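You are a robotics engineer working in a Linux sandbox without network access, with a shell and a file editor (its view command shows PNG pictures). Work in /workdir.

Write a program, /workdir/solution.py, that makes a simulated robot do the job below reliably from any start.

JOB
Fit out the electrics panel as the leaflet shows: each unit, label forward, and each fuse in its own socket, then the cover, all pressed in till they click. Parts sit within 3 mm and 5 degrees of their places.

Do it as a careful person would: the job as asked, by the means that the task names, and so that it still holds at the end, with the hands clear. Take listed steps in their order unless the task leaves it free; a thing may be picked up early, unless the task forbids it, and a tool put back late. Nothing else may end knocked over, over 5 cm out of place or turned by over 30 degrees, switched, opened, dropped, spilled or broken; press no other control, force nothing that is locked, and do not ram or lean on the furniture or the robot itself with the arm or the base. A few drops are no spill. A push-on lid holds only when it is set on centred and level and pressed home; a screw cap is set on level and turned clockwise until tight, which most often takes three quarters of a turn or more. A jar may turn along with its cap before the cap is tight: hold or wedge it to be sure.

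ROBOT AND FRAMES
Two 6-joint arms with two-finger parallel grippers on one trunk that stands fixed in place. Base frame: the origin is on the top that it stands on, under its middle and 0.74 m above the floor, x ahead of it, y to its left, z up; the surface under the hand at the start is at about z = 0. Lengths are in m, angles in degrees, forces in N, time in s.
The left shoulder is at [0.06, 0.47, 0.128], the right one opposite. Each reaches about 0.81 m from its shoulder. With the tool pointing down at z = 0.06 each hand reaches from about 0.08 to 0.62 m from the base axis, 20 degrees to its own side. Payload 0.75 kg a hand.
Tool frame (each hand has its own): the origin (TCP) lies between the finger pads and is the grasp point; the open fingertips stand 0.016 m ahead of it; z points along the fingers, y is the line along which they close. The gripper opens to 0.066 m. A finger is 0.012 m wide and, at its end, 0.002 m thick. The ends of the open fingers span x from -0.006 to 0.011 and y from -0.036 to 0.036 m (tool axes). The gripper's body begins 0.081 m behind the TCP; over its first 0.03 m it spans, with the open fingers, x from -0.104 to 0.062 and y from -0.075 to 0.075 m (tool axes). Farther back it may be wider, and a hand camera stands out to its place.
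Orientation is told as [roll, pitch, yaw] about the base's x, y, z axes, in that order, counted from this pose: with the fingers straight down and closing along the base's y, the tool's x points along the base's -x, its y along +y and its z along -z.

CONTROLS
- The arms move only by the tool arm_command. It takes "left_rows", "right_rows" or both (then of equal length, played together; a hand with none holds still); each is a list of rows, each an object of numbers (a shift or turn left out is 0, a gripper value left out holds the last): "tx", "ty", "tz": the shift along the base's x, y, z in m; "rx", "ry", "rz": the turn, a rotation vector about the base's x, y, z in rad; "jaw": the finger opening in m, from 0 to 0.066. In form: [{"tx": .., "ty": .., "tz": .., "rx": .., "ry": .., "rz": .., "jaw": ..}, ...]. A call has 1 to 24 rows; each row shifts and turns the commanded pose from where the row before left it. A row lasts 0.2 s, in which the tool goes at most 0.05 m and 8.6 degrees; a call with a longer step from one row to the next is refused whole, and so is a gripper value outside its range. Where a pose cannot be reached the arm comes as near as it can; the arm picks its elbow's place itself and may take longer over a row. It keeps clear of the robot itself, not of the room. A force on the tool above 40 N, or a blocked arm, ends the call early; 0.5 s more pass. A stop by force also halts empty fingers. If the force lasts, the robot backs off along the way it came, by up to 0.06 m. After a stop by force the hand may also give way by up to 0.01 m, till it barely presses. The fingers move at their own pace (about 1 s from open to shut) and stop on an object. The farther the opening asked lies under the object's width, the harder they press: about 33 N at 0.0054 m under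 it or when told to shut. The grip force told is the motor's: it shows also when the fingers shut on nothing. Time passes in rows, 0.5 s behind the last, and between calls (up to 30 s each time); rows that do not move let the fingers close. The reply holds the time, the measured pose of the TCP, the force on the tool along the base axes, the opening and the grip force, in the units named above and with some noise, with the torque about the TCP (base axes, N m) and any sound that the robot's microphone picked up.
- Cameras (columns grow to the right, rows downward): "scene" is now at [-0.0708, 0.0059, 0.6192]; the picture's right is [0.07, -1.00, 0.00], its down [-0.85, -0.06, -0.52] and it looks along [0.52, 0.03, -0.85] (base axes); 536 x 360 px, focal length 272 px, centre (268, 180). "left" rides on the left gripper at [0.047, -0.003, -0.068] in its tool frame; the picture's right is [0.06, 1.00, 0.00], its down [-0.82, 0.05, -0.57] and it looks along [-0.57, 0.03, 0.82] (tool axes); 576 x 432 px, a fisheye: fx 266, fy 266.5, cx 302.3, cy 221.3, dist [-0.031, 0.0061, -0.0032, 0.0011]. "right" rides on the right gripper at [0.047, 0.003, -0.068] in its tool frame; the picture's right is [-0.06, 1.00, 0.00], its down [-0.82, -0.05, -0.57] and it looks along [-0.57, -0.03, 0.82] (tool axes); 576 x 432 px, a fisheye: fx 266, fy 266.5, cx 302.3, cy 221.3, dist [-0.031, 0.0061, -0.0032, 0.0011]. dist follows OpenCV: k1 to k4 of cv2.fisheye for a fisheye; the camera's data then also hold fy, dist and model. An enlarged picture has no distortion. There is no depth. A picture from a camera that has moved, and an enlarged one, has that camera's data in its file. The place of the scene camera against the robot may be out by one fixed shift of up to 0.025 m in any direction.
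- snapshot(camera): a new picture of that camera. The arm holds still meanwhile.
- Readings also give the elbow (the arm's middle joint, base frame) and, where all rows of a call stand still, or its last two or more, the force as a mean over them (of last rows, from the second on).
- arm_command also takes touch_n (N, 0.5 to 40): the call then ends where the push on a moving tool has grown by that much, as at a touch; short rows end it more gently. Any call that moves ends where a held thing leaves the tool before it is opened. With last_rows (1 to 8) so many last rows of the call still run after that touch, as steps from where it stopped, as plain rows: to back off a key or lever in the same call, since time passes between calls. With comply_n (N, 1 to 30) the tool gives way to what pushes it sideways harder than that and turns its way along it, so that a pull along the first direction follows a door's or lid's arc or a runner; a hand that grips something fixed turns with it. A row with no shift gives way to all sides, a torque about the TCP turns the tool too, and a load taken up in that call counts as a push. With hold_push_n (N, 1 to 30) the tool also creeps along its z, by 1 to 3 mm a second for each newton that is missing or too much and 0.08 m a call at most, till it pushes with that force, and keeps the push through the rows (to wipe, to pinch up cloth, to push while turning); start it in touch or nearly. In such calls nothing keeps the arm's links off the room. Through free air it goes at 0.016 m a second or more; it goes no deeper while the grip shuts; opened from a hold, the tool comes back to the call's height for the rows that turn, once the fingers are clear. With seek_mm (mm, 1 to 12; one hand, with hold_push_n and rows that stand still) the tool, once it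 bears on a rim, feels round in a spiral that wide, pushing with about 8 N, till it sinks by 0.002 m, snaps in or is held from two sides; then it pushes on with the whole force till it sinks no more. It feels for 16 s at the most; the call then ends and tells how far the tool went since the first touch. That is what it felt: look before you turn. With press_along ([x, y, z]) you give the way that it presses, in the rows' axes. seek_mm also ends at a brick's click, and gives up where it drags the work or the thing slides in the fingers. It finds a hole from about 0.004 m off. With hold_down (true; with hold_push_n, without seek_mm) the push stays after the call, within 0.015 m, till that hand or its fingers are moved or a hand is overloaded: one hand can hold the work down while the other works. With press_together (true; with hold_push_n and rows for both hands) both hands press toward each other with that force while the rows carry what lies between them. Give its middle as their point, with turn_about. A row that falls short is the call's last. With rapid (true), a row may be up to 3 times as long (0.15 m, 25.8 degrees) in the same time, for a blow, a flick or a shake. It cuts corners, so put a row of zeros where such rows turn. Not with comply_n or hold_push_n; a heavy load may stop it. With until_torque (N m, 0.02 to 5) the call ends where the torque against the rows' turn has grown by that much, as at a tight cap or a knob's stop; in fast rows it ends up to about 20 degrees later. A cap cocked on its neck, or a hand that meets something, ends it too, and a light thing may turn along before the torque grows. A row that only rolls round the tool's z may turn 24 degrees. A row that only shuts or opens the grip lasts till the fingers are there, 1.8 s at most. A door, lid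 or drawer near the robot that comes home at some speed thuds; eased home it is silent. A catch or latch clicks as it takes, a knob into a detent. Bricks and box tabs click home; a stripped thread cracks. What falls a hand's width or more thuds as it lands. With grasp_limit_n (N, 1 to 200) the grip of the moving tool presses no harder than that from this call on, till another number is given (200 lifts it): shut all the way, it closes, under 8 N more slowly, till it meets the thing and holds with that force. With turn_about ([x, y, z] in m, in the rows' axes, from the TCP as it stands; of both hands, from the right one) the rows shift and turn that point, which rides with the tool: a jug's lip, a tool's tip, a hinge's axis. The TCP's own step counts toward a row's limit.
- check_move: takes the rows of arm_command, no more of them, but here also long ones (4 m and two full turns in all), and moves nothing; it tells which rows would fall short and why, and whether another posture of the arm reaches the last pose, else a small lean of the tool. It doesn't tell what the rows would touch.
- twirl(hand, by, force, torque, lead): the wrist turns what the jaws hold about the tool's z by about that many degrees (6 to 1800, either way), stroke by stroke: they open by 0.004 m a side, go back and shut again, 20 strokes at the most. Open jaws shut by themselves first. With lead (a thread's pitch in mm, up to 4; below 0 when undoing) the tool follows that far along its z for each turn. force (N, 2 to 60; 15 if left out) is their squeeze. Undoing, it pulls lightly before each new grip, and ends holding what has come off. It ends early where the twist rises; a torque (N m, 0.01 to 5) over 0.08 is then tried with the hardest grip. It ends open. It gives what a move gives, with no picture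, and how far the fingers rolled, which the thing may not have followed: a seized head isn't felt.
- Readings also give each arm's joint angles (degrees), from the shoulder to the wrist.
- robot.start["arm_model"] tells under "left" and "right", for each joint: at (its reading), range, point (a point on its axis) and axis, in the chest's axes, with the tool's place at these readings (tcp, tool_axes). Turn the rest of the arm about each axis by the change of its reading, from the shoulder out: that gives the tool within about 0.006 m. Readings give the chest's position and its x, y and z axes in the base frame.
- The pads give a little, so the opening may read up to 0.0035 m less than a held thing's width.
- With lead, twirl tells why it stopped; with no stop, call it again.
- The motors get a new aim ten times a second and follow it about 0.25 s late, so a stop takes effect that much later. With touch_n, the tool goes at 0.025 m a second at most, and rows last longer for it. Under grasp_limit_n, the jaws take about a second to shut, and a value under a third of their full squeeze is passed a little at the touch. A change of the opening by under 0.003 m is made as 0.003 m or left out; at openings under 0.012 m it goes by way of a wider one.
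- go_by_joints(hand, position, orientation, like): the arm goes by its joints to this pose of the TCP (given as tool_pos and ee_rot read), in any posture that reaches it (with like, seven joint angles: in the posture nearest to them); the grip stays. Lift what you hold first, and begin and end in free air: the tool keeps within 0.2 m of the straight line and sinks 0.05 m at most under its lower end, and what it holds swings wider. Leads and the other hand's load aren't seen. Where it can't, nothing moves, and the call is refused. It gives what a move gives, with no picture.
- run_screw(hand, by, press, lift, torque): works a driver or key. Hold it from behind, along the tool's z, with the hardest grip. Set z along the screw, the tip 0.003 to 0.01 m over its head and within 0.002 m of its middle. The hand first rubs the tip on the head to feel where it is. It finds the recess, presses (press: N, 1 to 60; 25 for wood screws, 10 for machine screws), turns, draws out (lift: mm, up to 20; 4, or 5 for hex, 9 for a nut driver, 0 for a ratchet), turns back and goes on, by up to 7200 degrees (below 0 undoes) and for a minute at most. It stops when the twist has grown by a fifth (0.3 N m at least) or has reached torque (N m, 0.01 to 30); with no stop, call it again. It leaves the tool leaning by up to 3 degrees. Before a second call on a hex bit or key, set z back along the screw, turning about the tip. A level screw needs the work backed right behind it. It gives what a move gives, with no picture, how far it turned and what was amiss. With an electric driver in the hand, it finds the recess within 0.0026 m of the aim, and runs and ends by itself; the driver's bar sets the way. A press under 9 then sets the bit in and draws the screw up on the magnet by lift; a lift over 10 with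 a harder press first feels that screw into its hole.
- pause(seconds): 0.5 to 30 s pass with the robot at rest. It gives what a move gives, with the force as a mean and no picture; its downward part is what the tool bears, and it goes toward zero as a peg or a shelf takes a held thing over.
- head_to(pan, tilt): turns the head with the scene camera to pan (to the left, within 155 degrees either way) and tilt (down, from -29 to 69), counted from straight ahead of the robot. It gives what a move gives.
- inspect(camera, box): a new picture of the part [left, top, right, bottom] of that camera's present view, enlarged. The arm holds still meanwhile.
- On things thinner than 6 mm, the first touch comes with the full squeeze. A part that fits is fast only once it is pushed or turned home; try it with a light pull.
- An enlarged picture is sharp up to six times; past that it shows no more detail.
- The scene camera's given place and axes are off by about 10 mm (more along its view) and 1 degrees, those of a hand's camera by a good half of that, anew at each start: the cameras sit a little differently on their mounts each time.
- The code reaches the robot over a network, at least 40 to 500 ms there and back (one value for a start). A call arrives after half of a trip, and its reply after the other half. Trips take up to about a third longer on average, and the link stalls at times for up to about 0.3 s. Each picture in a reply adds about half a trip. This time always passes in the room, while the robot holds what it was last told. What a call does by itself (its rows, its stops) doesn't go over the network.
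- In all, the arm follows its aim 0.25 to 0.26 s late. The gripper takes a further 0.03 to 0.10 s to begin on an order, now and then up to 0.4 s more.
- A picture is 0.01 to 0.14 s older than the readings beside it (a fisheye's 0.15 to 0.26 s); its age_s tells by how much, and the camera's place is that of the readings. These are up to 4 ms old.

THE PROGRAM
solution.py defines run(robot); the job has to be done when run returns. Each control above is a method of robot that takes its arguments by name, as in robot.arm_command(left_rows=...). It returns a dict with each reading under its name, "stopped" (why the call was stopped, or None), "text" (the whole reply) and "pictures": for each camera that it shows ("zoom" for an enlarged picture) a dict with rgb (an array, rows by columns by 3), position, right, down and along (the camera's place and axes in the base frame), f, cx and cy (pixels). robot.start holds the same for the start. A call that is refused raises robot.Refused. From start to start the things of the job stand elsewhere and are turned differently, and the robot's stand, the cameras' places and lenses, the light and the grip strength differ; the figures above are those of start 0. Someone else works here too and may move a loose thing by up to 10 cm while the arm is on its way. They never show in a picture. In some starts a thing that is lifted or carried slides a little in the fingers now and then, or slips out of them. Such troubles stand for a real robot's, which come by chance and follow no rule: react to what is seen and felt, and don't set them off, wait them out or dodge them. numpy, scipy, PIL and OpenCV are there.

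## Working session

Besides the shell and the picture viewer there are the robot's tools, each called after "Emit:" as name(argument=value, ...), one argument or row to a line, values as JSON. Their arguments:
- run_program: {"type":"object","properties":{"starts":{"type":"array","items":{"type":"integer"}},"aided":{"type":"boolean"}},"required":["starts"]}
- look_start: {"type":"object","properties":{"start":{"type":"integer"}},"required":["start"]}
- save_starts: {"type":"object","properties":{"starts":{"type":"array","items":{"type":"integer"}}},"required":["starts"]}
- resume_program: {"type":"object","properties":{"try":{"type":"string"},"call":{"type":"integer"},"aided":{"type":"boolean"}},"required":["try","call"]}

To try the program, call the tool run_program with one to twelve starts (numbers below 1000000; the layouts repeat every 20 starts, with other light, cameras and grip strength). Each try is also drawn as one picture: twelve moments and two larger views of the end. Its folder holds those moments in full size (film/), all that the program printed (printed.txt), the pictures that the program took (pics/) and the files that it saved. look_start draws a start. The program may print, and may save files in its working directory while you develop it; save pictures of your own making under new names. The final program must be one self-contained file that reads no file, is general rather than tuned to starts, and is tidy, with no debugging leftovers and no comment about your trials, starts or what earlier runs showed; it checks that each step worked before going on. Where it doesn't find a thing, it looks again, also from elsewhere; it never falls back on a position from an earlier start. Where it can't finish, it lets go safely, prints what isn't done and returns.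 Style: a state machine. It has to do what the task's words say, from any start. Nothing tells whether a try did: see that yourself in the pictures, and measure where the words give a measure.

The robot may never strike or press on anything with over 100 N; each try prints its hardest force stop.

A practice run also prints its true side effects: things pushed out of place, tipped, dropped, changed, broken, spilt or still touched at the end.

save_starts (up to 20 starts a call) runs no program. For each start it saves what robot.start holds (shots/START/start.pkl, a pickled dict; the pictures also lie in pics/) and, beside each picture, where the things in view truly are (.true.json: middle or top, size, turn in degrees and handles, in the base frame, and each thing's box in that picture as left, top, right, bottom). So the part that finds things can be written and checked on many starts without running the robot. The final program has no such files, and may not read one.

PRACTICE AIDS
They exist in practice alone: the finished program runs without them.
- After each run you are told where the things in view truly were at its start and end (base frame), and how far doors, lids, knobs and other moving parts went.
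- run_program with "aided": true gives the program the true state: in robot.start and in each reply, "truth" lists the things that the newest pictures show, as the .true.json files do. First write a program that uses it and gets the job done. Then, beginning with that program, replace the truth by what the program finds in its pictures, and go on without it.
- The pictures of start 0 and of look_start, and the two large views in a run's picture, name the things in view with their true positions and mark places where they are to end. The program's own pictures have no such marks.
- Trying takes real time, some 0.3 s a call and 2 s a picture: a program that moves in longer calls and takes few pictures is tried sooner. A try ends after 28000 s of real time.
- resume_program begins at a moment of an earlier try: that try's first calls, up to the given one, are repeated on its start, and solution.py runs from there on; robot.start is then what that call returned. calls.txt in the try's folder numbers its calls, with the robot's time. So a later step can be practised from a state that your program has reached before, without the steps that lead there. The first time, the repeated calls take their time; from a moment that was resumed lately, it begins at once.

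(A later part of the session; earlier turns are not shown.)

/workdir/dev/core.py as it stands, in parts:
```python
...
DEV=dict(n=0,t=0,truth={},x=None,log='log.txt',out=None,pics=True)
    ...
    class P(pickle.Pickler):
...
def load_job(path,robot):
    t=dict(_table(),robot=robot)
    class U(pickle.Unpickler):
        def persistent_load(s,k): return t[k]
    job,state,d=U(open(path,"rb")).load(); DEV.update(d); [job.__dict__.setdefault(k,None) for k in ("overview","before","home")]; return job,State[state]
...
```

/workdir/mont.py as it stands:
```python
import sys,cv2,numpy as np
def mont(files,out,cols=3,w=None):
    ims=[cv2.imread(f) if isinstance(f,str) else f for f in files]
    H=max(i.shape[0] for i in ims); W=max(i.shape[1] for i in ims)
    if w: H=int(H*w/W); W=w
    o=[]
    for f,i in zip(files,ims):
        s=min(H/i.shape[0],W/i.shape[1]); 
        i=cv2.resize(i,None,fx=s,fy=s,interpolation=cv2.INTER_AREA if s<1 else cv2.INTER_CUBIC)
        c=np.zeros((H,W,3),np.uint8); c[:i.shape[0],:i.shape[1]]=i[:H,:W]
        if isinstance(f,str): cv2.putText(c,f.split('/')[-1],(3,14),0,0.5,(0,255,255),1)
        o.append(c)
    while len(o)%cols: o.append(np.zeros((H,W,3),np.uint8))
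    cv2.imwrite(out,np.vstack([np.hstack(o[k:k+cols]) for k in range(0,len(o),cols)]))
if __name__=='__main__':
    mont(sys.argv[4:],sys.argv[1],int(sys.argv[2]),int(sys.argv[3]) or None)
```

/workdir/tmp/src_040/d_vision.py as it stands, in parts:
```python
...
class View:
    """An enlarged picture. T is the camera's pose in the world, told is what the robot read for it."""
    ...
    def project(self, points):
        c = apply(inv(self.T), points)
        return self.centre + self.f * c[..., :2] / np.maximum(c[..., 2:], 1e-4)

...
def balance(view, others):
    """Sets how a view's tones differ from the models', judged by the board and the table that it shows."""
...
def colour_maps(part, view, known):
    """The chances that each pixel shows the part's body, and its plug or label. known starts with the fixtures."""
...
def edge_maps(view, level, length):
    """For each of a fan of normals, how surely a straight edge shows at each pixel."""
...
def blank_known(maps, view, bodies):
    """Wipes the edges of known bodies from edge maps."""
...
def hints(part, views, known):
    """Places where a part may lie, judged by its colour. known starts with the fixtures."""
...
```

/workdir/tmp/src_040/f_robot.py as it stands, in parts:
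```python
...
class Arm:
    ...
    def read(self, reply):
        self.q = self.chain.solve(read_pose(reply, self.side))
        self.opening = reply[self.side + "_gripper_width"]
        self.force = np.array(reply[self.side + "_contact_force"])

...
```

View /workdir/tmp/m.png

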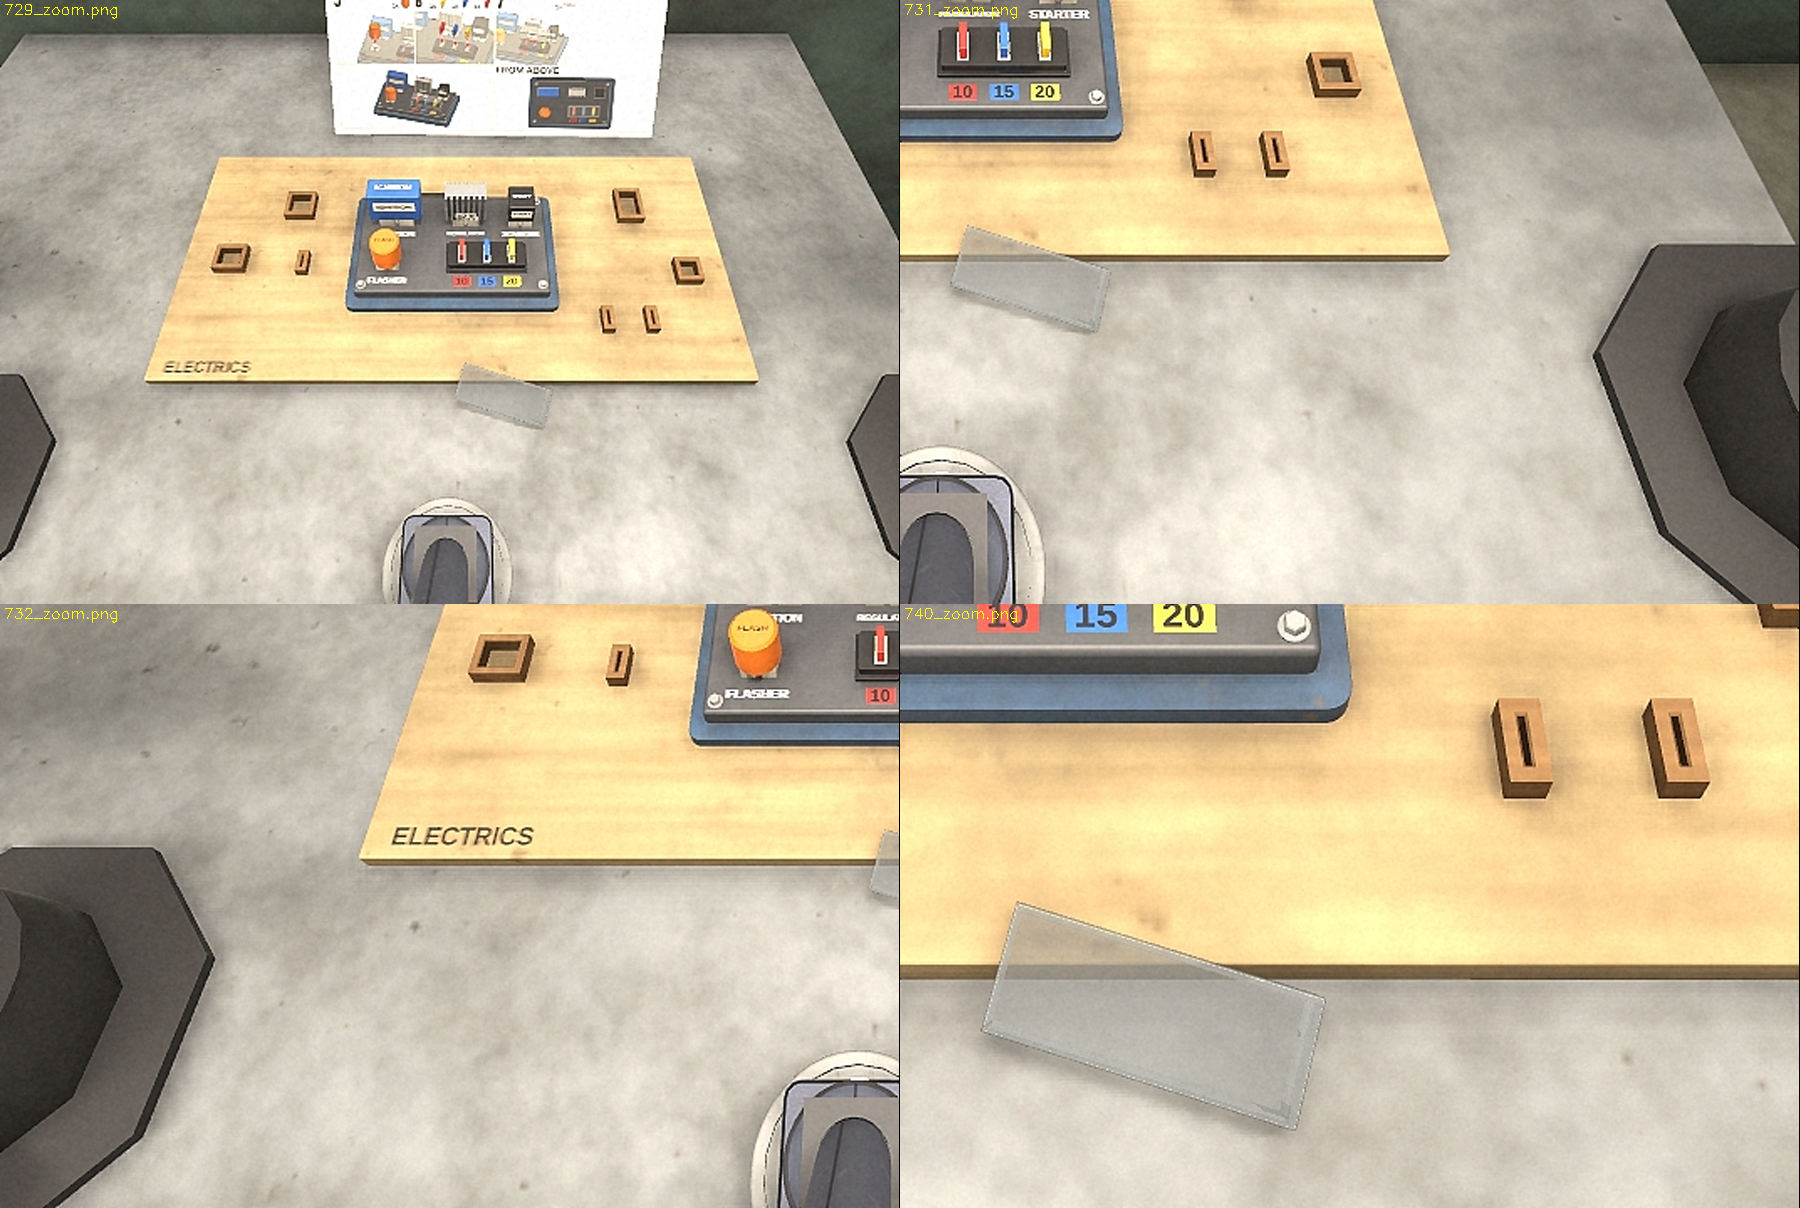

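```bash
cd /workdir; sed -n 1,329p src/d_vision.py
```

```text
# ---------------------------------------------------------------- fitting models to pictures

VIVID = 0.6


class View:
    """An enlarged picture. T is the camera's pose in the world, told is what the robot read for it."""

    def __init__(self, picture):
        self.rgb = picture["rgb"].astype(np.float32)
        self.f, self.centre = float(picture["f"]), np.array([picture["cx"], picture["cy"]]) - 0.5
        self.size = np.array(self.rgb.shape[1::-1])
        u, _, vt = np.linalg.svd(np.array([picture["right"], picture["down"], picture["along"]]).T)
        self.told = pose(u @ vt, picture["position"])
        self.T = self.told.copy()
        self.smooth = cv2.GaussianBlur(self.rgb, (0, 0), 0.7)
        self.maps, self.cast, self.arm, self.change = {}, np.zeros(3), None, None

    def project(self, points):
        c = apply(inv(self.T), points)
        return self.centre + self.f * c[..., :2] / np.maximum(c[..., 2:], 1e-4)

    def rays(self, pixels):
        flat = (np.asarray(pixels, float) - self.centre) / self.f
        return unit(np.concatenate([flat, np.ones(flat.shape[:-1] + (1,))], -1)) @ self.T[:3, :3].T

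    def holds(self, pixels, margin=0):
        return ((pixels >= margin) & (pixels <= self.size - 1 - margin)).all(-1)

    def sample(self, pixels):
        pixels = pixels.astype(np.float32)
        return cv2.remap(self.smooth, pixels[..., 0], pixels[..., 1], cv2.INTER_LINEAR, borderMode=cv2.BORDER_REPLICATE)

    def direction_maps(self, step):
        """For eight directions, how well an edge of that normal shows near each pixel of the picture shrunk by step."""
        if step not in self.maps:
            gx, gy = (cv2.Sobel(self.smooth, cv2.CV_32F, *d) / 8 for d in ((1, 0), (0, 1)))
            xx, yy, xy = (gx * gx).mean(2), (gy * gy).mean(2), (gx * gy).mean(2)
            size = np.hypot(xx - yy, 2 * xy) + 1e-6
            strength = size / (size + 9.0)
            maps = []
            for a in np.arange(8) * np.pi / 4:
                m = strength * np.maximum((np.cos(a) * (xx - yy) + np.sin(a) * 2 * xy) / size, 0) ** 2
                m = cv2.dilate(m.astype(np.float32), np.ones((step + 1, step + 1), np.uint8), anchor=(step // 2, step // 2))
                m = cv2.GaussianBlur(m[::step, ::step], (0, 0), 0.6)
                maps.append(m - 0.7 * cv2.GaussianBlur(m, (0, 0), 4))
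            self.maps[step] = np.array(maps)
        return self.maps[step]


def tones(rgb):
    """Colours as two logarithmic ratios and a logarithmic brightness."""
    r, g, b = np.moveaxis(np.log(np.asarray(rgb, np.float32) + 6), -1, 0)
    return np.stack([r - g, b - g, (r + g + b) / 3], -1)


def lit(colour, normal):
    """The look of a face under light from above."""
    return colour * (0.62 + 0.38 * normal[:, 2:])


class Outline:
    """Points on those edges of a body that a view should show, with the colours expected on both sides."""

    def __init__(self, view, shape, T, others, spacing, see_through=False):
        eye = view.T[:3, 3]
        e = shape.edges
        towards = apply(inv(T), eye) - (e[:, :3] + e[:, 3:6]) / 2
        front_a, front_b = (towards * e[:, 6:9]).sum(1) > 0, (towards * e[:, 9:12]).sum(1) > 0
        bend = (e[:, 6:9] * e[:, 9:12]).sum(1)
        crease = bend < 0.85
        chosen = np.flatnonzero((front_a != front_b) | (front_a & crease) | (see_through & crease))
        a, b = e[chosen, :3], e[chosen, 3:6]
        length = np.linalg.norm(view.project(apply(T, a)) - view.project(apply(T, b)), axis=1)
        dither = (np.arange(len(a)) * 0.618) % 1
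        count = np.minimum(length / spacing + dither, 1500 / spacing).astype(int)
        row = np.repeat(np.arange(len(a)), count)
        part = (np.arange(len(row)) - np.repeat(np.cumsum(count) - count, count) + 0.5) / count[row]
        local = a[row] + part[:, None] * (b - a)[row]
        points = apply(T, local)
        pixels = view.project(points)
        keep = view.holds(pixels, 3) & ((points - eye) @ view.T[:3, 2] > 0.02)
        row, local, points, pixels = row[keep], local[keep], points[keep], pixels[keep]
        tangent = unit(view.project(apply(T, local + 1e-4 * unit(b - a)[row])) - pixels)
        normal = tangent[:, ::-1] * (1, -1)
        n = len(row)
        rays = view.rays(np.vstack([pixels - 0.25 * normal, pixels + 0.25 * normal]))
        depth, which, colour, facing = trace(([] if see_through else [(shape, T)]) + list(others), eye, rays)
        distance = np.linalg.norm(points - eye, axis=1)
        depth += 0.0004 + np.minimum(0.6 * np.tile(distance, 2) / view.f / (np.abs((facing * rays).sum(1)) + 1e-6), 0.004)
        keep = np.minimum(depth[:n], depth[n:]) > distance
        look = lit(colour, facing)
        if see_through:
            look[:] = 0
        else:
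            keep &= (np.abs(colour[:n] - colour[n:]).max(1) > 1) | ((facing[:n] * facing[n:]).sum(1) < 0.85)
        self.local, self.pixels, self.normal = local[keep], pixels[keep], normal[keep]
        self.edge = chosen[row[keep]]
        self.trust = (e[:, 12] * np.where(front_a & front_b & (bend > 0.6), 0.3, 1))[self.edge]
        self.sides = np.stack([look[:n], look[n:]], 1)[keep]
        self.known = ((which[:n] >= 0) & (which[n:] >= 0))[keep]
        self.view = view

    def measure(self, reach, width=1.5):
        """Looks along each normal for the four likeliest edges: their offsets (px) and how well they fit."""
        steps = np.arange(-reach - 2, reach + 3)
        line = self.pixels[:, None] + steps[:, None] * self.normal[:, None]
        tangent = self.normal[:, None, ::-1] * (1, -1)
        profile = sum(self.view.sample(line + k * tangent) for k in (-width, 0, width)) / 3
        slope = profile[:, 2:] - profile[:, :-2]
        expected = self.sides[:, 1] - self.sides[:, 0]
        contrast = np.linalg.norm(expected, axis=1)
        size = np.linalg.norm(slope, axis=2) + 1e-6
        agree = (slope * unit(expected)[:, None]).sum(2) / size
        sure = (np.clip((contrast - 25) / 50, 0, 1) * self.known)[:, None]
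        level = (4.0 + 0.09 * contrast * self.known)[:, None]
        left, mid, right = size[:, :-2], size[:, 1:-1], size[:, 2:]
        fits = mid ** 2 / (mid ** 2 + level ** 2) * (1 - sure + sure * np.clip(0.3 + agree[:, 1:-1], 0, 1))
        fits *= (mid >= left) & (mid > right)
        hues = tones(self.sides)[..., :2]
        for side, shown in enumerate((profile[:, :-4], profile[:, 4:])):
            vivid = np.flatnonzero((hues[:, side] ** 2).sum(1) > VIVID)
            hue = hues[vivid, side, None]
            fits[vivid] *= np.clip(2 * (tones(shown[vivid])[..., :2] * hue).sum(2) / (hue ** 2).sum(2), 0.1, 1)
        offset = steps[2:-2] + 0.5 * (left - right) / np.minimum(left - 2 * mid + right, -1e-6)
        best = np.argsort(-fits * np.exp(-0.5 * (steps[2:-2] / reach) ** 2), axis=1)[:, :4]
        self.fits = np.take_along_axis(fits, best, 1)
        self.offsets = np.where(self.fits > 0, np.take_along_axis(offset, best, 1), 0)

    def residuals(self, T, blur):
        """Distance to the edge that each point most likely belongs to, and the weight of that match."""
        moved = ((self.view.project(apply(T, self.local)) - self.pixels) * self.normal).sum(1)
        error = self.offsets - moved[:, None]
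        likely = self.fits * np.exp(-0.5 * (error / blur) ** 2)
        total = likely.sum(1)
        return (likely * error).sum(1) / (total + 1e-9), self.trust * total / (total + 0.2), likely.max(1)

    def jacobian(self, T):
        """Motion (px) of each point along its normal for small motions of the body in its own frame."""
        M = inv(self.view.T) @ T
        c = apply(M, self.local)
        g = np.c_[self.normal, -(self.normal * c[:, :2]).sum(1) / c[:, 2]] * (self.view.f / c[:, 2:]) @ M[:3, :3]
        return np.c_[g, np.cross(self.local, g)]


class Fit:
    """A fitted pose, the share of its edges that were found and the information that they gave."""

    def __init__(self, T, score=0.0, count=0, info=None):
        self.T, self.score, self.count = T, score, count
        self.info = np.zeros((6, 6)) if info is None else info


def fit_pose(views, shape, T, others=(), prior=None, reaches=(8, 3), spacing=4.0, see_through=False):
    """Moves a body till its edges lie on those in the views. prior is (pose, information in the body's frame)."""
    centre, stiffness = prior or (T, weights(20, 20))
    result = Fit(T)
    for reach in reaches:
        outlines = [Outline(v, shape, T, others, spacing, see_through) for v in views]
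        outlines = [o for o in outlines if len(o.pixels) >= 6]
        if not outlines:
            return Fit(T)
        for o in outlines:
            o.measure(reach, 4.0 if see_through else 1.5)
        for blur in np.geomspace(max(reach / 2, 1.0), max(reach / 6, 0.9), 6):
            info, pull, found = np.zeros((6, 6)), np.zeros(6), []
            for o in outlines:
                error, weight, match = o.residuals(T, blur)
                weight = weight / (blur ** 2 * max(1.0, weight.sum() / 60))
                J = o.jacobian(T)
                info += J.T @ (J * weight[:, None])
                pull += J.T @ (error * weight)
                found.append((match @ o.trust, o.trust.sum()))
            T = T @ twist(np.linalg.solve(info + stiffness, pull + stiffness @ untwist(inv(T) @ centre)))
        matched, count = np.sum(found, 0)
        result = Fit(T, matched / count, count, info)
    return result


def slide(view, outline, reach, step):
    """Slides an outline over the picture. Gives the map of how well it matches, with no shift at its middle."""
    maps = view.direction_maps(step)
    r = int(np.ceil(reach / step))
    maps = np.pad(maps, ((0, 0), (r + 1, r + 1), (r + 1, r + 1)))
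    windows = np.lib.stride_tricks.sliding_window_view(maps, (2 * r + 1, 2 * r + 1), (1, 2))
    direction = np.round(np.arctan2(outline.normal[:, 1], outline.normal[:, 0]) / (np.pi / 8)).astype(int) % 8
    u, v = (np.round(outline.pixels / step).astype(int) + 1).T
    return np.tensordot(outline.trust / outline.trust.sum(), windows[direction, v, u], 1)


def best_shifts(scores, step, count):
    """The highest peaks of a map made by slide, as (score, shift in px)."""
    scores = scores.astype(np.float32)
    v, u = np.nonzero(scores >= cv2.dilate(scores, np.ones((5, 5), np.uint8)))
    order = np.argsort(-scores[v, u])[:count]
    return [(scores[v[k], u[k]], (np.array([u[k], v[k]]) - len(scores) // 2) * step) for k in order]


def swing(view, pixel, offset):
    """The turn of the world about the camera that takes what shows at a pixel to pixel + offset."""
    a, b = view.rays([pixel, pixel + offset])
    R, eye = rot(np.cross(a, b)), view.T[:3, 3]
    return pose(R, eye - R @ eye)



def place_camera(views, others, known, reaches):
    """Fits the pose that these views share to the station. known is the information on it, in the camera's frame."""
    T = views[0].T
    A = adjoint(inv(T))
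    fit = fit_pose(views, STATION, HERE, others, (HERE, A.T @ known @ A), reaches, 5.0)
    A = adjoint(T)
    return Fit(inv(fit.T) @ T, fit.score, fit.count, A.T @ fit.info @ A)


def locate(view, others):
    """Like place_camera, for a view whose pose may be out by centimetres and several degrees."""
    guess, candidates, fits = view.T, [], []
    for roll, move in itertools.product((-6, -2, 2, 6), [(0, 0, 0), *itertools.product((-0.016, 0.016), repeat=3)]):
        view.T = guess @ shift(*move) @ turn(EZ, roll)
        outline = Outline(view, STATION, HERE, others, 6)
        if len(outline.pixels) > 20:
            candidates += [(score, inv(swing(view, outline.pixels.mean(0), offset)) @ view.T)
                           for score, offset in best_shifts(slide(view, outline, 84, 4), 4, 2)]
    for _, view.T in sorted(candidates, key=lambda c: -c[0])[:12]:
        fits.append(place_camera([view], others, weights(20, 8), (20, 14, 9, 5, 3)))
        if fits[-1].score > 0.62:
            break
    view.T = guess
    return max(fits, key=lambda fit: fit.score, default=Fit(guess))


# ---------------------------------------------------------------- finding loose parts

PATCH, CELL, SPAN, SLACK, NORMALS = 250, 5, 16, 8, 12
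PINNED = 0.0001  # A fuse is too small for its size in a picture to tell its distance, which is kept to this tolerance.


def balance(view, others):
    """Sets how a view's tones differ from the models', judged by the board and the table that it shows."""
    pixels = np.mgrid[0.03:1:0.047, 0.03:1:0.047].reshape(2, -1).T * view.size
    _, which, colour, normal = trace([TABLE, BOARD] + list(others), view.T[:3, 3], view.rays(pixels))
    ground = ((which == 0) | (which == 1)) & (normal[:, 2] > 0.9)
    if ground.sum() > 30:
        view.cast = np.median(tones(view.sample(pixels[None, ground])[0]) - tones(colour[ground]), 0)


def likeness(seen, colour):
    """How likely these tones are on a surface of that colour."""
    want = tones(colour)
    error = (seen - want).astype(np.float32)
    spread = 0.09 + 0.13 * np.hypot(*want[:2])
    along = error[..., :2] @ unit(want[:2]).astype(np.float32)
    hue = (error[..., :2] ** 2).sum(-1) - 0.6 * along ** 2 * (spread > 0.12)
    shade = (error[..., 2] + 0.15) / np.where(error[..., 2] > -0.15, 0.35, 0.45)
    return np.exp(-0.5 * (hue / spread ** 2 + shade ** 2))


def pixel_grid(view, step=1):
    return np.mgrid[:view.size[1]:step, :view.size[0]:step][::-1].transpose(1, 2, 0)


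def body_map(view, bodies):
    """Which of the bodies each pixel should show (-1 for none), and in what colour."""
    rays = view.rays(pixel_grid(view, 3) + 1)
    maps = trace(bodies, view.T[:3, 3], rays.reshape(-1, 3))[1:3]
    return [m.reshape(rays.shape[:2] + m.shape[1:]).repeat(3, 0).repeat(3, 1)[:view.size[1], :view.size[0]] for m in maps]


def colour_maps(part, view, known):
    """The chances that each pixel shows the part's body, and its plug or label. known starts with the fixtures."""
    which, colour = body_map(view, known)
    if part.clear:
        # Seen through the clear cover, wood and table are a little less red. Other things merely look changed.
        red = tones(cv2.GaussianBlur(view.rgb, (0, 0), 2))[..., 0]
        tint = np.full(red.shape, 0.2, np.float32)
        if view.change:
            tint = np.clip(view.change.sample(view.change.project(view.T[:3, 3] + view.rays(pixel_grid(view)))) / 0.1 - 0.5, 0, 1)
        for ground, drop in ((0, 0.022), (1, 0.07)):
            where = cv2.erode((which == ground).astype(np.uint8), np.ones((9, 9), np.uint8)) > 0
            if where.any():
                tint[where] = np.clip((np.percentile(red[where], 60) - red[where]) / drop - 0.2, 0, 1)
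        return tint, tint * 0
    seen = tones(view.smooth) - view.cast
    body, ivory = likeness(seen, part.colour), likeness(seen, IVORY)
    total = body + ivory + likeness(seen, WOOD) + likeness(seen, GREY) + 0.3 * likeness(seen, BROWN) + 0.03
    body *= 1 - cv2.dilate((np.abs(colour - part.colour).max(2) < 25).astype(np.uint8) * (which > 1), np.ones((5, 5), np.uint8))
    return (body / total).astype(np.float32), (ivory / total).astype(np.float32)


def facing(view, point, scale):
    """A square part of a view, redrawn as by a camera that looks straight at a point, at a scale in m a pixel."""
    eye = view.T[:3, 3]
    along = unit(point - eye)
    right = unit(np.cross(view.T[:3, 1], along))
    f, middle = np.linalg.norm(point - eye) / scale, PATCH / 2
    patch = View(dict(rgb=np.zeros((PATCH, PATCH, 3)), f=f, cx=middle, cy=middle, position=eye, right=right,
                      down=np.cross(along, right), along=along))
    pixels = view.project(eye + patch.rays(pixel_grid(patch))).astype(np.float32)
    blurred = cv2.GaussianBlur(view.rgb, (0, 0), max(0.45 * view.f / f, 0.3))
    patch.rgb = cv2.remap(blurred, pixels[..., 0], pixels[..., 1], cv2.INTER_LINEAR, borderMode=cv2.BORDER_REPLICATE)
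    patch.smooth, patch.cast, patch.change = cv2.GaussianBlur(patch.rgb, (0, 0), 0.6), view.cast, view.change
    return patch


def normal_bins(normals):
    return np.round(np.arctan2(normals[..., 1], normals[..., 0]) / np.pi * NORMALS).astype(int) % NORMALS


def edge_maps(view, level, length):
    """For each of a fan of normals, how surely a straight edge shows at each pixel."""
    v, u = np.mgrid[-2 * length:2 * length + 1, -2 * length:2 * length + 1]
    sizes = []
    for a in np.arange(NORMALS) * np.pi / NORMALS:
        across, along = u * np.cos(a) + v * np.sin(a), v * np.cos(a) - u * np.sin(a)
        sharp, soft = (across * np.exp(-0.5 * ((across / width) ** 2 + (along / length) ** 2)) for width in (0.9, 2.5))
        kernel = sharp / (sharp * across).sum() - soft / (soft * across).sum()
        sizes.append((cv2.filter2D(view.rgb, -1, kernel) ** 2).mean(2))
    sizes = np.array(sizes)
    around = np.array([cv2.dilate(sizes.max(0), np.ones((5, 5), np.uint8))])
    return sizes / (sizes + level ** 2) * (sizes / (around + 1e-6)) ** 2


def blank_known(maps, view, bodies):
    """Wipes the edges of known bodies from edge maps."""
    known = np.zeros(maps.shape, np.uint8)
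    for k, body in enumerate(bodies):
        outline = Outline(view, *body, bodies[:k] + bodies[k + 1:], 2)
```

```bash
cd /workdir; cat src/c_parts.py | sed -n 1,71p; cat dev/t47.py; cat dev/t18.py | head -40
```

```text
ALLOY, CLEAR, STEEL, COBALT = (140, 140, 145), (140, 142, 144), (170, 170, 170), (65, 105, 190)


def bevelled(half_x, half_y, z0, z1, bevel, colour):
    return Solid([(i * (half_x - a), j * (half_y - b), z) for i in (1, -1) for j in (1, -1)
                  for a, b, c in bevel * (1 - np.eye(3)) for z in (z0 + c, z1 - c)], colour)


def plug(half_x, half_y):
    """A plug with its key rib in front."""
    corners = [(i * (half_x - d), j * (half_y - d), z) for i in (1, -1) for j in (1, -1)
               for d, z in ((1, -0.2), (0, 0.8), (0, 12.5))]
    return [Solid(corners, IVORY), box(-half_x - 2.3, -half_x + 1, -1.5, 1.5, 1, 12.5, IVORY)]


def label(depth, half_y, z0, z1):
    return box(-depth - 0.15, -depth + 0.5, -half_y, half_y, z0, z1, PAPER)


class Part:
    """A thing to be fitted. Its frame lies in the middle of its underside, with z up and the label toward -x.

    half_size and heights give the body that the fingers may take (mm); folds is the number of turns about z
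    in which that body looks the same.
    """

    def __init__(self, name, colour, solids, seat, half_size, heights, folds=2, keyed=False, travel=12):
        self.name, self.colour, self.shape, self.keyed = name, colour, Shape(solids), keyed
        self.seat, self.travel = shift(*np.array(seat) * MM), travel * MM
        self.half_size, self.heights = np.array(half_size) * MM, np.array(heights) * MM
        self.twins = [turn(EZ, 360 * k / folds) for k in range(folds)]
        self.middle = (self.shape.low + self.shape.high) / 2
        self.radius = np.linalg.norm(self.shape.corners - self.middle, axis=1).max()
        self.clear, self.round = colour == CLEAR, folds > 4
        self.stands = [] if keyed or self.clear else STANDS
        self.flip = shift(z=self.heights.sum()) @ turn(EY, 180)
        self.label = next((solid.corners for solid in solids if tuple(solid.colour) == PAPER), None)
        self.rib = np.array([solids[-1].corners[:, 0].min() + MM, 0, 1.5 * MM]) if keyed else None


def make_parts():
    fins = [slab(0, y, 12, 1.08, 12, 52, ALLOY, 1 if abs(y) > 20 else 0.4) for y in range(-21, 22, 6)]
    can = Solid([(x, y, z) for r, z in ((15, 12), (15, 42), (13, 44)) for x, y in rounded(0, 0, r, r, r, 7)], ORANGE)
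    parts = [
        Part("ignition unit", COBALT, [bevelled(12, 28, 12, 56, 1.0, COBALT), label(12, 22.3, 29, 45.2)] + plug(7.1, 15.1),
             (30, 62, 41), (12, 28), (12, 56), keyed=True),
        Part("voltage regulator", ALLOY, fins + [slab(0, 0, 8, 21, 12, 52, ALLOY), label(12, 11.1, 15.6, 25.8)] + plug(8.1, 11.1),
             (30, -14, 41), (12, 22), (12, 52), keyed=True),
        Part("starter relay", BLACK, [bevelled(14, 14, 12, 40, 1.0, BLACK), label(14, 11.1, 22, 34.2)] + plug(9.1, 9.1),
             (30, -74, 41), (14, 14), (12, 40), 4, keyed=True),
        Part("flasher relay", ORANGE, [can] + plug(5.6, 8.1), (-26, 68, 41), (15, 15), (12, 44), 12, keyed=True)]
    for name, colour, y in (("red", RED, -10), ("blue", BLUE, -36), ("yellow", YELLOW, -62)):
        body = Solid([(x, y, z) for x, z in rounded(0, 13, 9.5, 6.5, 0.9, 3) for y in (-2.5, 2.5)], colour)
        solids = [body] + [slab(x, 0, 2.5, 0.4, 0, 7, STEEL, 0.5) for x in (-4.5, 4.5)]
        parts.append(Part(name + " fuse", colour, solids, (-22, y, 45.5), (9.5, 2.5), (6.5, 19.5), travel=6.5))
        # Seen edge on, only the short edges tell where along its length a fuse is.
        edges = parts[-1].shape.edges
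        edges[np.abs(edges[:, 1] - edges[:, 4]) > 0.004, 12] = 3
    shell = [slab(0, 0, 16.5, 42.5, 0, 24, CLEAR), slab(0, 0, 14.5, 40.5, 0, 22, CLEAR, 0.7)]
    return parts + [Part("fuse cover", CLEAR, shell, (-22, -36, 45), (16.5, 42.5), (0, 24), travel=7)]


PARTS = make_parts()
# The strokes of the word FLASH on the round unit's top, in mm to the right and upward.
STROKES = (((-8.8, -1.5), (-8.8, 1.75), (-6.5, 1.75)), ((-8.8, 0.1), (-6.6, 0.1)), ((-5.3, 1.9), (-5.3, -1.4), (-3, -1.4)),
           ((-2, -1.5), (-0.55, 1.8), (0.9, -1.5)), ((-1.5, -0.4), (0.4, -0.4)),
           ((4.3, 1.2), (3.2, 1.8), (2.1, 1.1), (3.2, 0.2), (4.4, -0.6), (3.2, -1.4), (2, -0.8)),
           ((5.9, 1.9), (5.9, -1.5)), ((8.7, 1.9), (8.7, -1.5)), ((5.9, 0.2), (8.7, 0.2)))
LETTERING = np.vstack([np.linspace(a, b, 6) for stroke in STROKES for a, b in itertools.pairwise(stroke)])[:, ::-1] * (1, -1)
# resting cover: pose errors
from t18 import *
import glob,io,core
from multiprocessing import Pool
cv2.setNumThreads(1)
part=PARTS[7]
def truth(e,n):
    t=e['truth'].get('fuse cover')
    if not t or t['n']<n-1 or not e['x']: return None
    c=np.array(t['centre'])-(e['x'],0,0)
    if c[2]>0.03 or np.linalg.norm(apply(e['poses'][0],part.middle)-c)>0.012: return None
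    R=turn(EZ,t['yaw']+90)
    if t['tilt']:
        if t['tilt']>30: return None
        out=np.array([np.sign(c[0]),0,0]) if abs(c[0])-0.14>abs(c[1])-0.3 else np.array([0,np.sign(c[1]),0])
        R=turn(np.cross(EZ,out),t['tilt'])@R
    return shift(*c)@R@shift(*-part.middle),t['tilt']
def cases():
    out=[]
    for f in sorted(glob.glob('runs/02[5-7]_start*/dbg/*.pkl')+glob.glob('runs/03[01]_start*/dbg/*.pkl')):
        if f.endswith(('look.pkl','zoom.pkl')):
            e=pickle.load(open(f,'rb')); t=truth(e,int(f.split('/')[-1].split('_')[0]))
            if t and sum(o[0].split('/dbg')[0]==f.split('/dbg')[0] and o[0][-8:]==f[-8:] for o in out)<2: out.append((f,)+t)
    return out
def err(T,P):
    return gap(nearest_twin(part,T,P),P)[1],np.linalg.norm(apply(T,part.middle)-apply(P,part.middle))/MM
def one(c):
    f,P,tilt=c; DEV['out']=io.StringIO(); v=loadv(f); known=FIXTURES+v.hand
    fits=search_part(part,v,apply(P,part.middle)+0.002,known)
    patch=patch_for(part,v,apply(P,part.middle),known)
    t=refine(part,P,patch,known); 
    return f[5:].replace('start','').replace('/dbg',''),tilt,err(fits[0].T,P),fits[0].merit,fits[0].score,err(t.T,P),t.merit,t.score
if __name__=='__main__':
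    if not os.path.exists('tmp/cover_cases.pkl'): pickle.dump(cases(),open('tmp/cover_cases.pkl','wb'))
    cs=pickle.load(open('tmp/cover_cases.pkl','rb'))
    with Pool(2) as Pl: R=Pl.map(one,cs,1)
    for r in R:
        if len(sys.argv)>1 and r[2][0]>float(sys.argv[1]): print('%-24s %2d best %5.1f° %4.1fmm %.2f %.2f | from truth %4.1f° %4.1fmm %.2f %.2f'%(r[0],r[1],*r[2],r[3],r[4],*r[5],r[6],r[7]))
    for kind in ('zoom','look'):
        for tl in (0,1):
            a=np.array([(r[2][0],r[5][0],r[3]) for r in R if kind in r[0] and bool(r[1])==tl]); print(kind,tl,len(a),'best median %.1f p90 %.1f >5: %d >10: %d | truth-start median %.1f >5: %d | merit min %.2f med %.2f'%(np.median(a[:,0]),np.percentile(a[:,0],90),(a[:,0]>5).sum(),(a[:,0]>10).sum(),np.median(a[:,1]),(a[:,1]>5).sum(),a[:,2].min(),np.median(a[:,2])))
from core import *
def loadv(f):
    e=pickle.load(open(f,'rb'))
    v=View(dict(rgb=e['rgb'],f=e['f'],cx=e['centre'][0]+.5,cy=e['centre'][1]+.5,right=EX,down=EY,along=EZ,position=EX))
    v.T,v.cast,v.e=e['T'],e['cast'],e
    v.hand=[(fingers(e['arm'][1]),e['arm'][0])] if e['arm'] else []
    return v
if __name__=='__main__':
  DEV['out']=sys.stdout
  part=PARTS[4]
  for n in (595,597,608,619):
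    v=loadv('runs/014_start0/dbg/%d_look.pkl'%n); t=time.time()
    fits=search_part(part,v,apply(STANDS[0],part.middle),FIXTURES+v.hand,[STANDS[0]])
    print(n,time.time()-t)
    for f in fits[:4]: print('   %.2f %.2f'%(f.merit,f.score),tw(inv(STANDS[0])@nearest_twin(part,f.T,STANDS[0])))
```

```bash
cd /workdir; ls runs/040_start325/pics | sed -n 1,14p | tr '\n' ' '; ls runs/040_start325/pics | grep -c true; cat runs/040_start325/pics/731_zoom.json | cut -c1-600; ls runs | sed 's/_start.*//' | sort | uniq -c | tail -18 | tr '\n' ' '; df -h /workdir | tail -1; grep -n "def scene_view" -A22 src/f_robot.py; grep -n "def find_station" -A22 src/f_robot.py
```

```text
000_left.json 000_left.png 000_right.json 000_right.png 000_scene.json 000_scene.png 005_zoom.json 005_zoom.png 006_zoom.json 006_zoom.png 010_zoom.json 010_zoom.png 012_zoom.json 012_zoom.png 0
{"position": [-0.0573, -0.0, 0.6334], "right": [-0.0008, -1.0, 0.0], "down": [-0.7662, 0.0006, -0.6426], "along": [0.6426, -0.0005, -0.7662], "f": 585.5, "cx": 42.5, "cy": -77.9, "age_s": 0.026}
      1 023       1 024       6 025       7 026       7 027       2 028       7 029       7 030       7 031       1 032       1 033       1 034       1 035       1 036       7 037       7 038       7 039       7 040 /dev/vda        252G   14G   68G  18% /
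215:    def scene_view(self, points):
216-        """An enlarged picture from the scene camera that holds these points."""
217-        self.scene.T = self.scene_pose
218-        pixels = self.scene.project(np.asarray(points)) + 0.5
219-        half = np.clip(((pixels.max(0) - pixels.min(0)) / self.scene.size).max(), 1 / 6, 1) * self.scene.size / 2
220-        centre = np.clip((pixels.max(0) + pixels.min(0)) / 2, half, self.scene.size - half)
221-        view = View(self.call("inspect", camera="scene", box=np.r_[centre - half, centre + half].tolist())["pictures"]["zoom"])
222-        view.T = self.scene_pose
223-        return view
224-
225-    def find_station(self, tilt):
226-        """Places the scene camera, and with it the base, against the station. True if that is sure."""
227-        self.call("head_to", pan=0, tilt=tilt)
228-        height, width = self.robot.start["pictures"]["scene"]["rgb"].shape[:2]
229-        view = self.scene = View(self.call("inspect", camera="scene", box=[0, 0, width, height])["pictures"]["zoom"])
230-        candidates, fits = [], []
231-        for x, yaw in itertools.product((0.22, 0.28, 0.34, 0.4), range(-15, 16, 3)):
232-            view.T = inv(shift(x) @ turn(EZ, yaw)) @ view.told
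233-            outline = Outline(view, STATION, HERE, (), 3)
234-            candidates += [(score, inv(swing(view, outline.pixels.mean(0), offset)) @ view.T)
235-                           for score, offset in best_shifts(slide(view, outline, 40, 2), 2, 1)]
236-        for _, view.T in sorted(candidates, key=lambda c: -c[0])[:6]:
237-            fits.append(place_camera([view], (), weights(30, 5), (8, 5, 3, 2)))
225:    def find_station(self, tilt):
226-        """Places the scene camera, and with it the base, against the station. True if that is sure."""
227-        self.call("head_to", pan=0, tilt=tilt)
228-        height, width = self.robot.start["pictures"]["scene"]["rgb"].shape[:2]
229-        view = self.scene = View(self.call("inspect", camera="scene", box=[0, 0, width, height])["pictures"]["zoom"])
230-        candidates, fits = [], []
231-        for x, yaw in itertools.product((0.22, 0.28, 0.34, 0.4), range(-15, 16, 3)):
232-            view.T = inv(shift(x) @ turn(EZ, yaw)) @ view.told
233-            outline = Outline(view, STATION, HERE, (), 3)
234-            candidates += [(score, inv(swing(view, outline.pixels.mean(0), offset)) @ view.T)
235-                           for score, offset in best_shifts(slide(view, outline, 40, 2), 2, 1)]
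236-        for _, view.T in sorted(candidates, key=lambda c: -c[0])[:6]:
237-            fits.append(place_camera([view], (), weights(30, 5), (8, 5, 3, 2)))
238-        self.scene_pose = max(fits, key=lambda fit: fit.score).T
239-        fit = place_camera([self.scene_view(area(-0.15, 0.15, -0.31, 0.31))], (), weights(20, 3), (8, 4, 2))
240-        self.scene_pose = view.T = fit.T
241-        B = fit.T @ inv(view.told)
242-        middle = on_table(view.told[:3, 3], inv(B)[:3, 3])
243-        self.base = self.base_prior = spin(2, np.arctan2(B[1, 0] - B[0, 1], B[0, 0] + B[1, 1])) @ shift(*-middle)
244-        note("station", fit.score, tw(inv(self.base)))
245-        return fit.score > 0.55
246-
247-    def measure_mount(self, arm):
```

```bash
cd /workdir; cat dev/core.py | head -120; ls runs/040_start325/ckpt | head -5; cat dev/devsol.py
```

```text
import glob as _g, pickle, sys, os, time
for _f in sorted(_g.glob('/workdir/src/*.py')):
    exec(compile(open(_f).read(),_f,'exec'))
np.set_printoptions(precision=2,suppress=True,linewidth=250)
sys.path.insert(0,'/workdir')
from mont import mont
def draw(view,bodies,others=(),scale=1.0,spacing=3,crop=None,see=False,gain=1.0):
    im=np.clip(view.rgb[:,:,::-1]*gain,0,255).astype(np.uint8)
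    im=cv2.resize(im,None,fx=scale,fy=scale,interpolation=cv2.INTER_CUBIC)
    for k,(s,T) in enumerate(bodies):
        o=Outline(view,s,T,[b for j,b in enumerate(bodies) if j!=k]+list(others),spacing,see and k==0)
        for p in o.pixels:
            cv2.circle(im,tuple(int(x) for x in np.round(((p+0.5)*scale-0.5)*16)),10,[(0,255,0),(255,0,255),(0,255,255),(255,255,0),(0,0,255)][k%5],-1,cv2.LINE_AA,4)
    if crop is not None:
        c=view.project(crop[0])*scale; h=crop[1]
        im=cv2.getRectSubPix(im,(2*h,2*h),(float(round(c[0]))+.5,float(round(c[1]))+.5))
    return im
def tw(T):
    x=untwist(T); return np.r_[x[:3]/MM,x[3:]/DEG]
DEV=dict(n=0,t=0,truth={},x=None,log='log.txt',out=None,pics=True)
def _fmt(x):
    if isinstance(x,(float,np.floating)): return '%.2f'%x
    if isinstance(x,np.ndarray): return '['+' '.join('%.2f'%v if abs(v)<10 else '%.0f'%v for v in x.ravel())+']'
    if isinstance(x,(list,tuple)): return '('+' '.join(_fmt(v) for v in x)+')'
    return str(x)
def note(*a):
    print('%3d'%DEV['n'],*[_fmt(x) for x in a],file=DEV['out'] or open(DEV['log'],'a'))
def note_reply(name,args,reply):
    DEV['n']+=1; DEV['t']=reply.get('time_s',DEV['t'])
    for t in reply.get('truth',()) or ():
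        DEV['truth'][t['name']]=dict(t,n=DEV['n'])
        if t['name']=='electrics panel' and DEV['x'] is None: DEV['x']=min((0.2445,0.2945,0.3445),key=lambda x:abs(x-t['centre'][0]))
    odd=[l[:150] for l in reply.get('text','').split('\n') if l.startswith(('heard','stopped')) or ' short' in l or 'itself' in l]
    if odd: note('   TEXT',' | '.join(odd))
def note_truth(part,T,tag=''):
    t=DEV['truth'].get(part.name)
    if t and DEV['x'] and t['n']>=DEV['n']-1:
        c=np.array(t['centre'])-(DEV['x'],0,0)
        note('   truth',tag,part.name,'est-true',(apply(T,part.middle)-c)/MM,'tilt %.1f/%d'%(angle(T[:3,2],EZ),t['tilt']),'yaw %.1f/%d'%(np.degrees(np.arctan2(T[1,0],T[0,0])),t['yaw']),'true-seat',(c-apply(part.seat,part.middle))/MM)
def note_view(tag,view,bodies,others=(),see=False):
    if not DEV['pics']: return
    os.makedirs('dbg',exist_ok=True)
    im=draw(view,bodies,others,see=see,gain=1.25,spacing=7); cv2.putText(im,'%d %s'%(DEV['n'],tag),(3,18),0,.7,(0,255,255),2)
    cv2.imwrite('dbg/%03d_%s.jpg'%(DEV['n'],tag.replace(' ','_')),im)
    pickle.dump(dict(rgb=view.rgb.astype(np.uint8),f=view.f,centre=view.centre,T=view.T,cast=view.cast,poses=[T for _,T in bodies],arm=(view.arm.tool(),view.arm.opening,view.arm.mount) if view.arm else None,truth=DEV['truth'],x=DEV['x']),open('dbg/%03d_%s.pkl'%(DEV['n'],tag.replace(' ','_')),'wb'))
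def note_scene(rig,p):
    if not DEV['pics']: return
    v=rig.scene_view([p]); note_view('scene',v,[])

def _table():
    t={'part%d'%k:p for k,p in enumerate(PARTS)}
    t.update({'shape%d'%k:s for k,s in enumerate([b[0] for b in FIXTURES]+[LEAFLET]+TRUNK)}); return t
def note_state(job,state):
    note('=====',state.name,job.part and job.part.name,DEV['t'],'real %d'%(time.time()-DEV.setdefault('t0',time.time())))
    if DEV['out']: return
    os.makedirs('ckpt',exist_ok=True)
    ids={id(v):k for k,v in _table().items()}; ids[id(job.rig.robot)]='robot'
    [v and v.maps.clear() for v in (job.rig.scene,job.overview,job.before)]
    class P(pickle.Pickler):
        def persistent_id(s,o): return ids.get(id(o))
    sc=job.rig.scene
    if sc: sc.rgb=sc.smooth=None
    lens=[a.lens for a in job.rig.arms]
    for a in job.rig.arms: a.lens=dict(a.lens,rgb=np.zeros(a.lens['rgb'].shape[:2]+(0,)))
    with open('ckpt/%03d.pkl'%DEV['n'],'wb') as f: P(f).dump((job,state.name,{k:DEV[k] for k in ('n','x','truth')}))
def load_job(path,robot):
    t=dict(_table(),robot=robot)
    class U(pickle.Unpickler):
        def persistent_load(s,k): return t[k]
    job,state,d=U(open(path,"rb")).load(); DEV.update(d); [job.__dict__.setdefault(k,None) for k in ("overview","before","home")]; return job,State[state]
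def _get(s):
    d=dict(s.__dict__,smooth=None,maps={})
    if d['rgb'] is not None: d['rgb']=cv2.imencode('.jpg',np.clip(d['rgb'],0,255).astype(np.uint8),[1,97])[1]
    return d
def _set(s,d):
    s.__dict__.update(d)
    if s.rgb is not None: s.rgb=cv2.imdecode(s.rgb,1).astype(np.float32); s.smooth=cv2.GaussianBlur(s.rgb,(0,0),0.7)
View.__getstate__,View.__setstate__=_get,_set
000.pkl
035.pkl
054.pkl
069.pkl
070.pkl
import sys; sys.path.insert(0,'/workdir/dev')
import core
def run(robot):
    try:
        cfg={}; core.robot_start=robot.start; exec(open('/workdir/tmp/cfg.py').read(),vars(core),cfg)
        if cfg.get('resume'): job,state=core.load_job('/workdir/runs/'+cfg['resume'],robot)
        else: job,state=core.Job(robot),core.State.SET_UP
        if 'edit' in cfg: state=cfg['edit'](job,state) or state
        job.run(state)
    except Exception:
        import traceback; core.note(traceback.format_exc()); print(traceback.format_exc()[-600:])
```

```bash
cd /workdir; cat > dev/t63.py <<'E'
# dataset: surveys with tiles and the true place of the cover
from core import *
import json,io,glob,re
DEV['out']=io.StringIO()
def pic(f):
    j=json.load(open(f)); j['rgb']=cv2.imread(f[:-4]+'png')[:,:,::-1]; return j
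def collect():
    out=[]
    for d in sorted(glob.glob('runs/0[234]*_start*')):
        if d[5:8]<'025' or not os.path.exists(d+'/log.txt'): continue
        L=open(d+'/log.txt').read()
        if '===== SET_UP' not in L: continue
        ins=[int(l.split()[0]) for l in open(d+'/calls.txt') if l.strip().endswith('inspect')]
        pics=sorted(glob.glob(d+'/pics/*_zoom.json'),key=lambda f:int(f.split('/')[-1].split('_')[0]))
        if len(ins)!=len(pics): print(d,len(ins),len(pics)); continue
        m=dict(zip(ins,pics))
        st=[(int(a),b,c) for a,b,c in re.findall(r'^ *(\d+) ===== (\w+) (.*?) [\d.]+ real',L,re.M)]
        got=[]
        for (n0,s,p),(n1,_,_) in zip(st,st[1:]):
            if s!='FIND': continue
            fs=[m[n] for n in range(n0,n1) if n in m]
            js=[json.load(open(f)) for f in fs]
            small=[f for f,j in zip(fs,js) if j['f']<1000 and j['position'][2]>0.55]
            if len(small)!=5: continue
            try: job,_=load_job(d+'/ckpt/%03d.pkl'%n1,None)
            except Exception as e: print(d,n1,e); continue
            t=DEV['truth'].get('fuse cover')
            if not t or t['n']<n0 or PARTS[7] in job.fitted: continue
            c=np.array(t['centre'])-(DEV['x'],0,0)
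            got.append(dict(run=d,n=n0,part=p,pics=small,ckpt=d+'/ckpt/%03d.pkl'%n1,c=c,tilt=t['tilt'],yaw=t['yaw']))
        keep=got[:1]+[g for g in got[1:] if g['part']=='fuse cover'][:1]
        if len(keep)<2 and len(got)>1: keep.append(got[-1])
        out+=keep
    return out
def load(c):
    job,_=load_job(c['ckpt'],None); vs=[View(pic(f)) for f in c['pics']]
    for v in vs: v.T=job.rig.scene_pose
    known=job.known(vs[0],PARTS[7]); balance(vs[0],known[2:])
    for v in vs: v.cast=vs[0].cast
    return job,vs[0],vs[1:],known
if __name__=='__main__':
    cs=collect(); pickle.dump(cs,open('tmp/survey_cases.pkl','wb')); print(len(cs))
    print(sum(c['tilt']>5 for c in cs), sum(c['part']=='fuse cover' for c in cs))
E
export OMP_NUM_THREADS=1 OPENBLAS_NUM_THREADS=1; time python dev/t63.py
```

```text
90
33 6
real	0m4.083s
user	0m1.534s
sys	0m0.430s
```

```bash
cd /workdir; cat > dev/t64.py <<'E'
# rank of the true place among the hints for the cover
from t63 import *
import core
from multiprocessing import Pool
cv2.setNumThreads(1)
part=PARTS[7]
def rank(spots,c,eye):
    p=eye+(c-eye)*(0.02-eye[2])/(c-eye)[2]
    d=[np.linalg.norm(s-p) for s in spots]
    k=[i for i,x in enumerate(d) if x<0.022]
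    return (k[0],d[k[0]]/MM) if k else (99,min(d)/MM)
def one(c):
    job,ov,tiles,known=load(c)
    return rank(core.hints(part,tiles,known),c['c'],ov.T[:3,3])
def report(cs,R):
    r=np.array(R); print('rank0 %d  <2 %d  <4 %d  <8 %d of %d; median miss %.1f'%((r[:,0]==0).sum(),(r[:,0]<2).sum(),(r[:,0]<4).sum(),(r[:,0]<8).sum(),len(r),np.median(r[:,1])))
    for c,x in zip(cs,R):
        if x[0]>=2: print('  ',c['run'][5:],c['n'],c['c']/MM,c['tilt'],x[0],'%.0f'%x[1])
if __name__=='__main__':
    cs=pickle.load(open('tmp/survey_cases.pkl','rb'))
    with Pool(2) as P: R=P.map(one,cs,1)
    report(cs,R)
E
export OMP_NUM_THREADS=1 OPENBLAS_NUM_THREADS=1; time python dev/t64.py
```

```text
rank0 70  <2 75  <4 79  <8 79 of 90; median miss 12.0
   027_start10 35 [-149.5  189.    24. ] 18 99 26
   027_start10 786 [-150.5  190.    24. ] 17 99 24
   027_start19 749 [-22.5 -27.   60. ] 5 99 58
   029_start10 57 [-149.5  189.    24. ] 18 99 26
   029_start10 270 [-149.5  189.    24. ] 18 99 26
   029_start15 113 [-149.5  214.    24. ] 18 2 18
   029_start15 200 [-149.5  214.    24. ] 18 2 18
   029_start3 57 [ 81.5 292.   26. ] 0 2 16
   029_start3 139 [ 81.5 292.   26. ] 0 2 16
   031_start302 556 [-17.5 -36.   62. ] 9 99 73
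   039_start310 35 [-149.5  189.    24. ] 18 99 23
   039_start322 155 [-146.5  148.    25. ] 17 99 22
   040_start325 35 [-154.5  -49.    22. ] 21 99 57
   040_start325 669 [-155.5  -49.    21. ] 21 9 10
   040_start328 35 [-79.5 176.   26. ] 0 99 24
real	0m40.948s
user	1m14.607s
sys	0m3.089s
```

```bash
cd /workdir; cat > dev/t65.py <<'E'
from t64 import *
cs=pickle.load(open('tmp/survey_cases.pkl','rb'))
sel=[c for c in cs if (c['run'][5:],c['n']) in [('040_start325',669),('039_start310',35),('029_start3',57),('040_start328',35)]]
ims=[]
for c in sel:
    job,ov,tiles,known=load(c)
    v=min(tiles,key=lambda v:np.abs(v.project(c['c'])/v.size-0.5).max())
    body,_=colour_maps(part,v,known)
    e=blank_known(edge_maps(v,1.5,6),v,known).max(0)
    ims+=[v.rgb[:,:,::-1].astype(np.uint8)]+[cv2.cvtColor((np.clip(m,0,1)*255).astype(np.uint8),cv2.COLOR_GRAY2BGR) for m in (body,e)]
mont(ims,'tmp/m.png',3)
E
export OMP_NUM_THREADS=1 OPENBLAS_NUM_THREADS=1; time python dev/t65.py
```

```text
real	0m3.072s
user	0m2.887s
sys	0m0.138s
```

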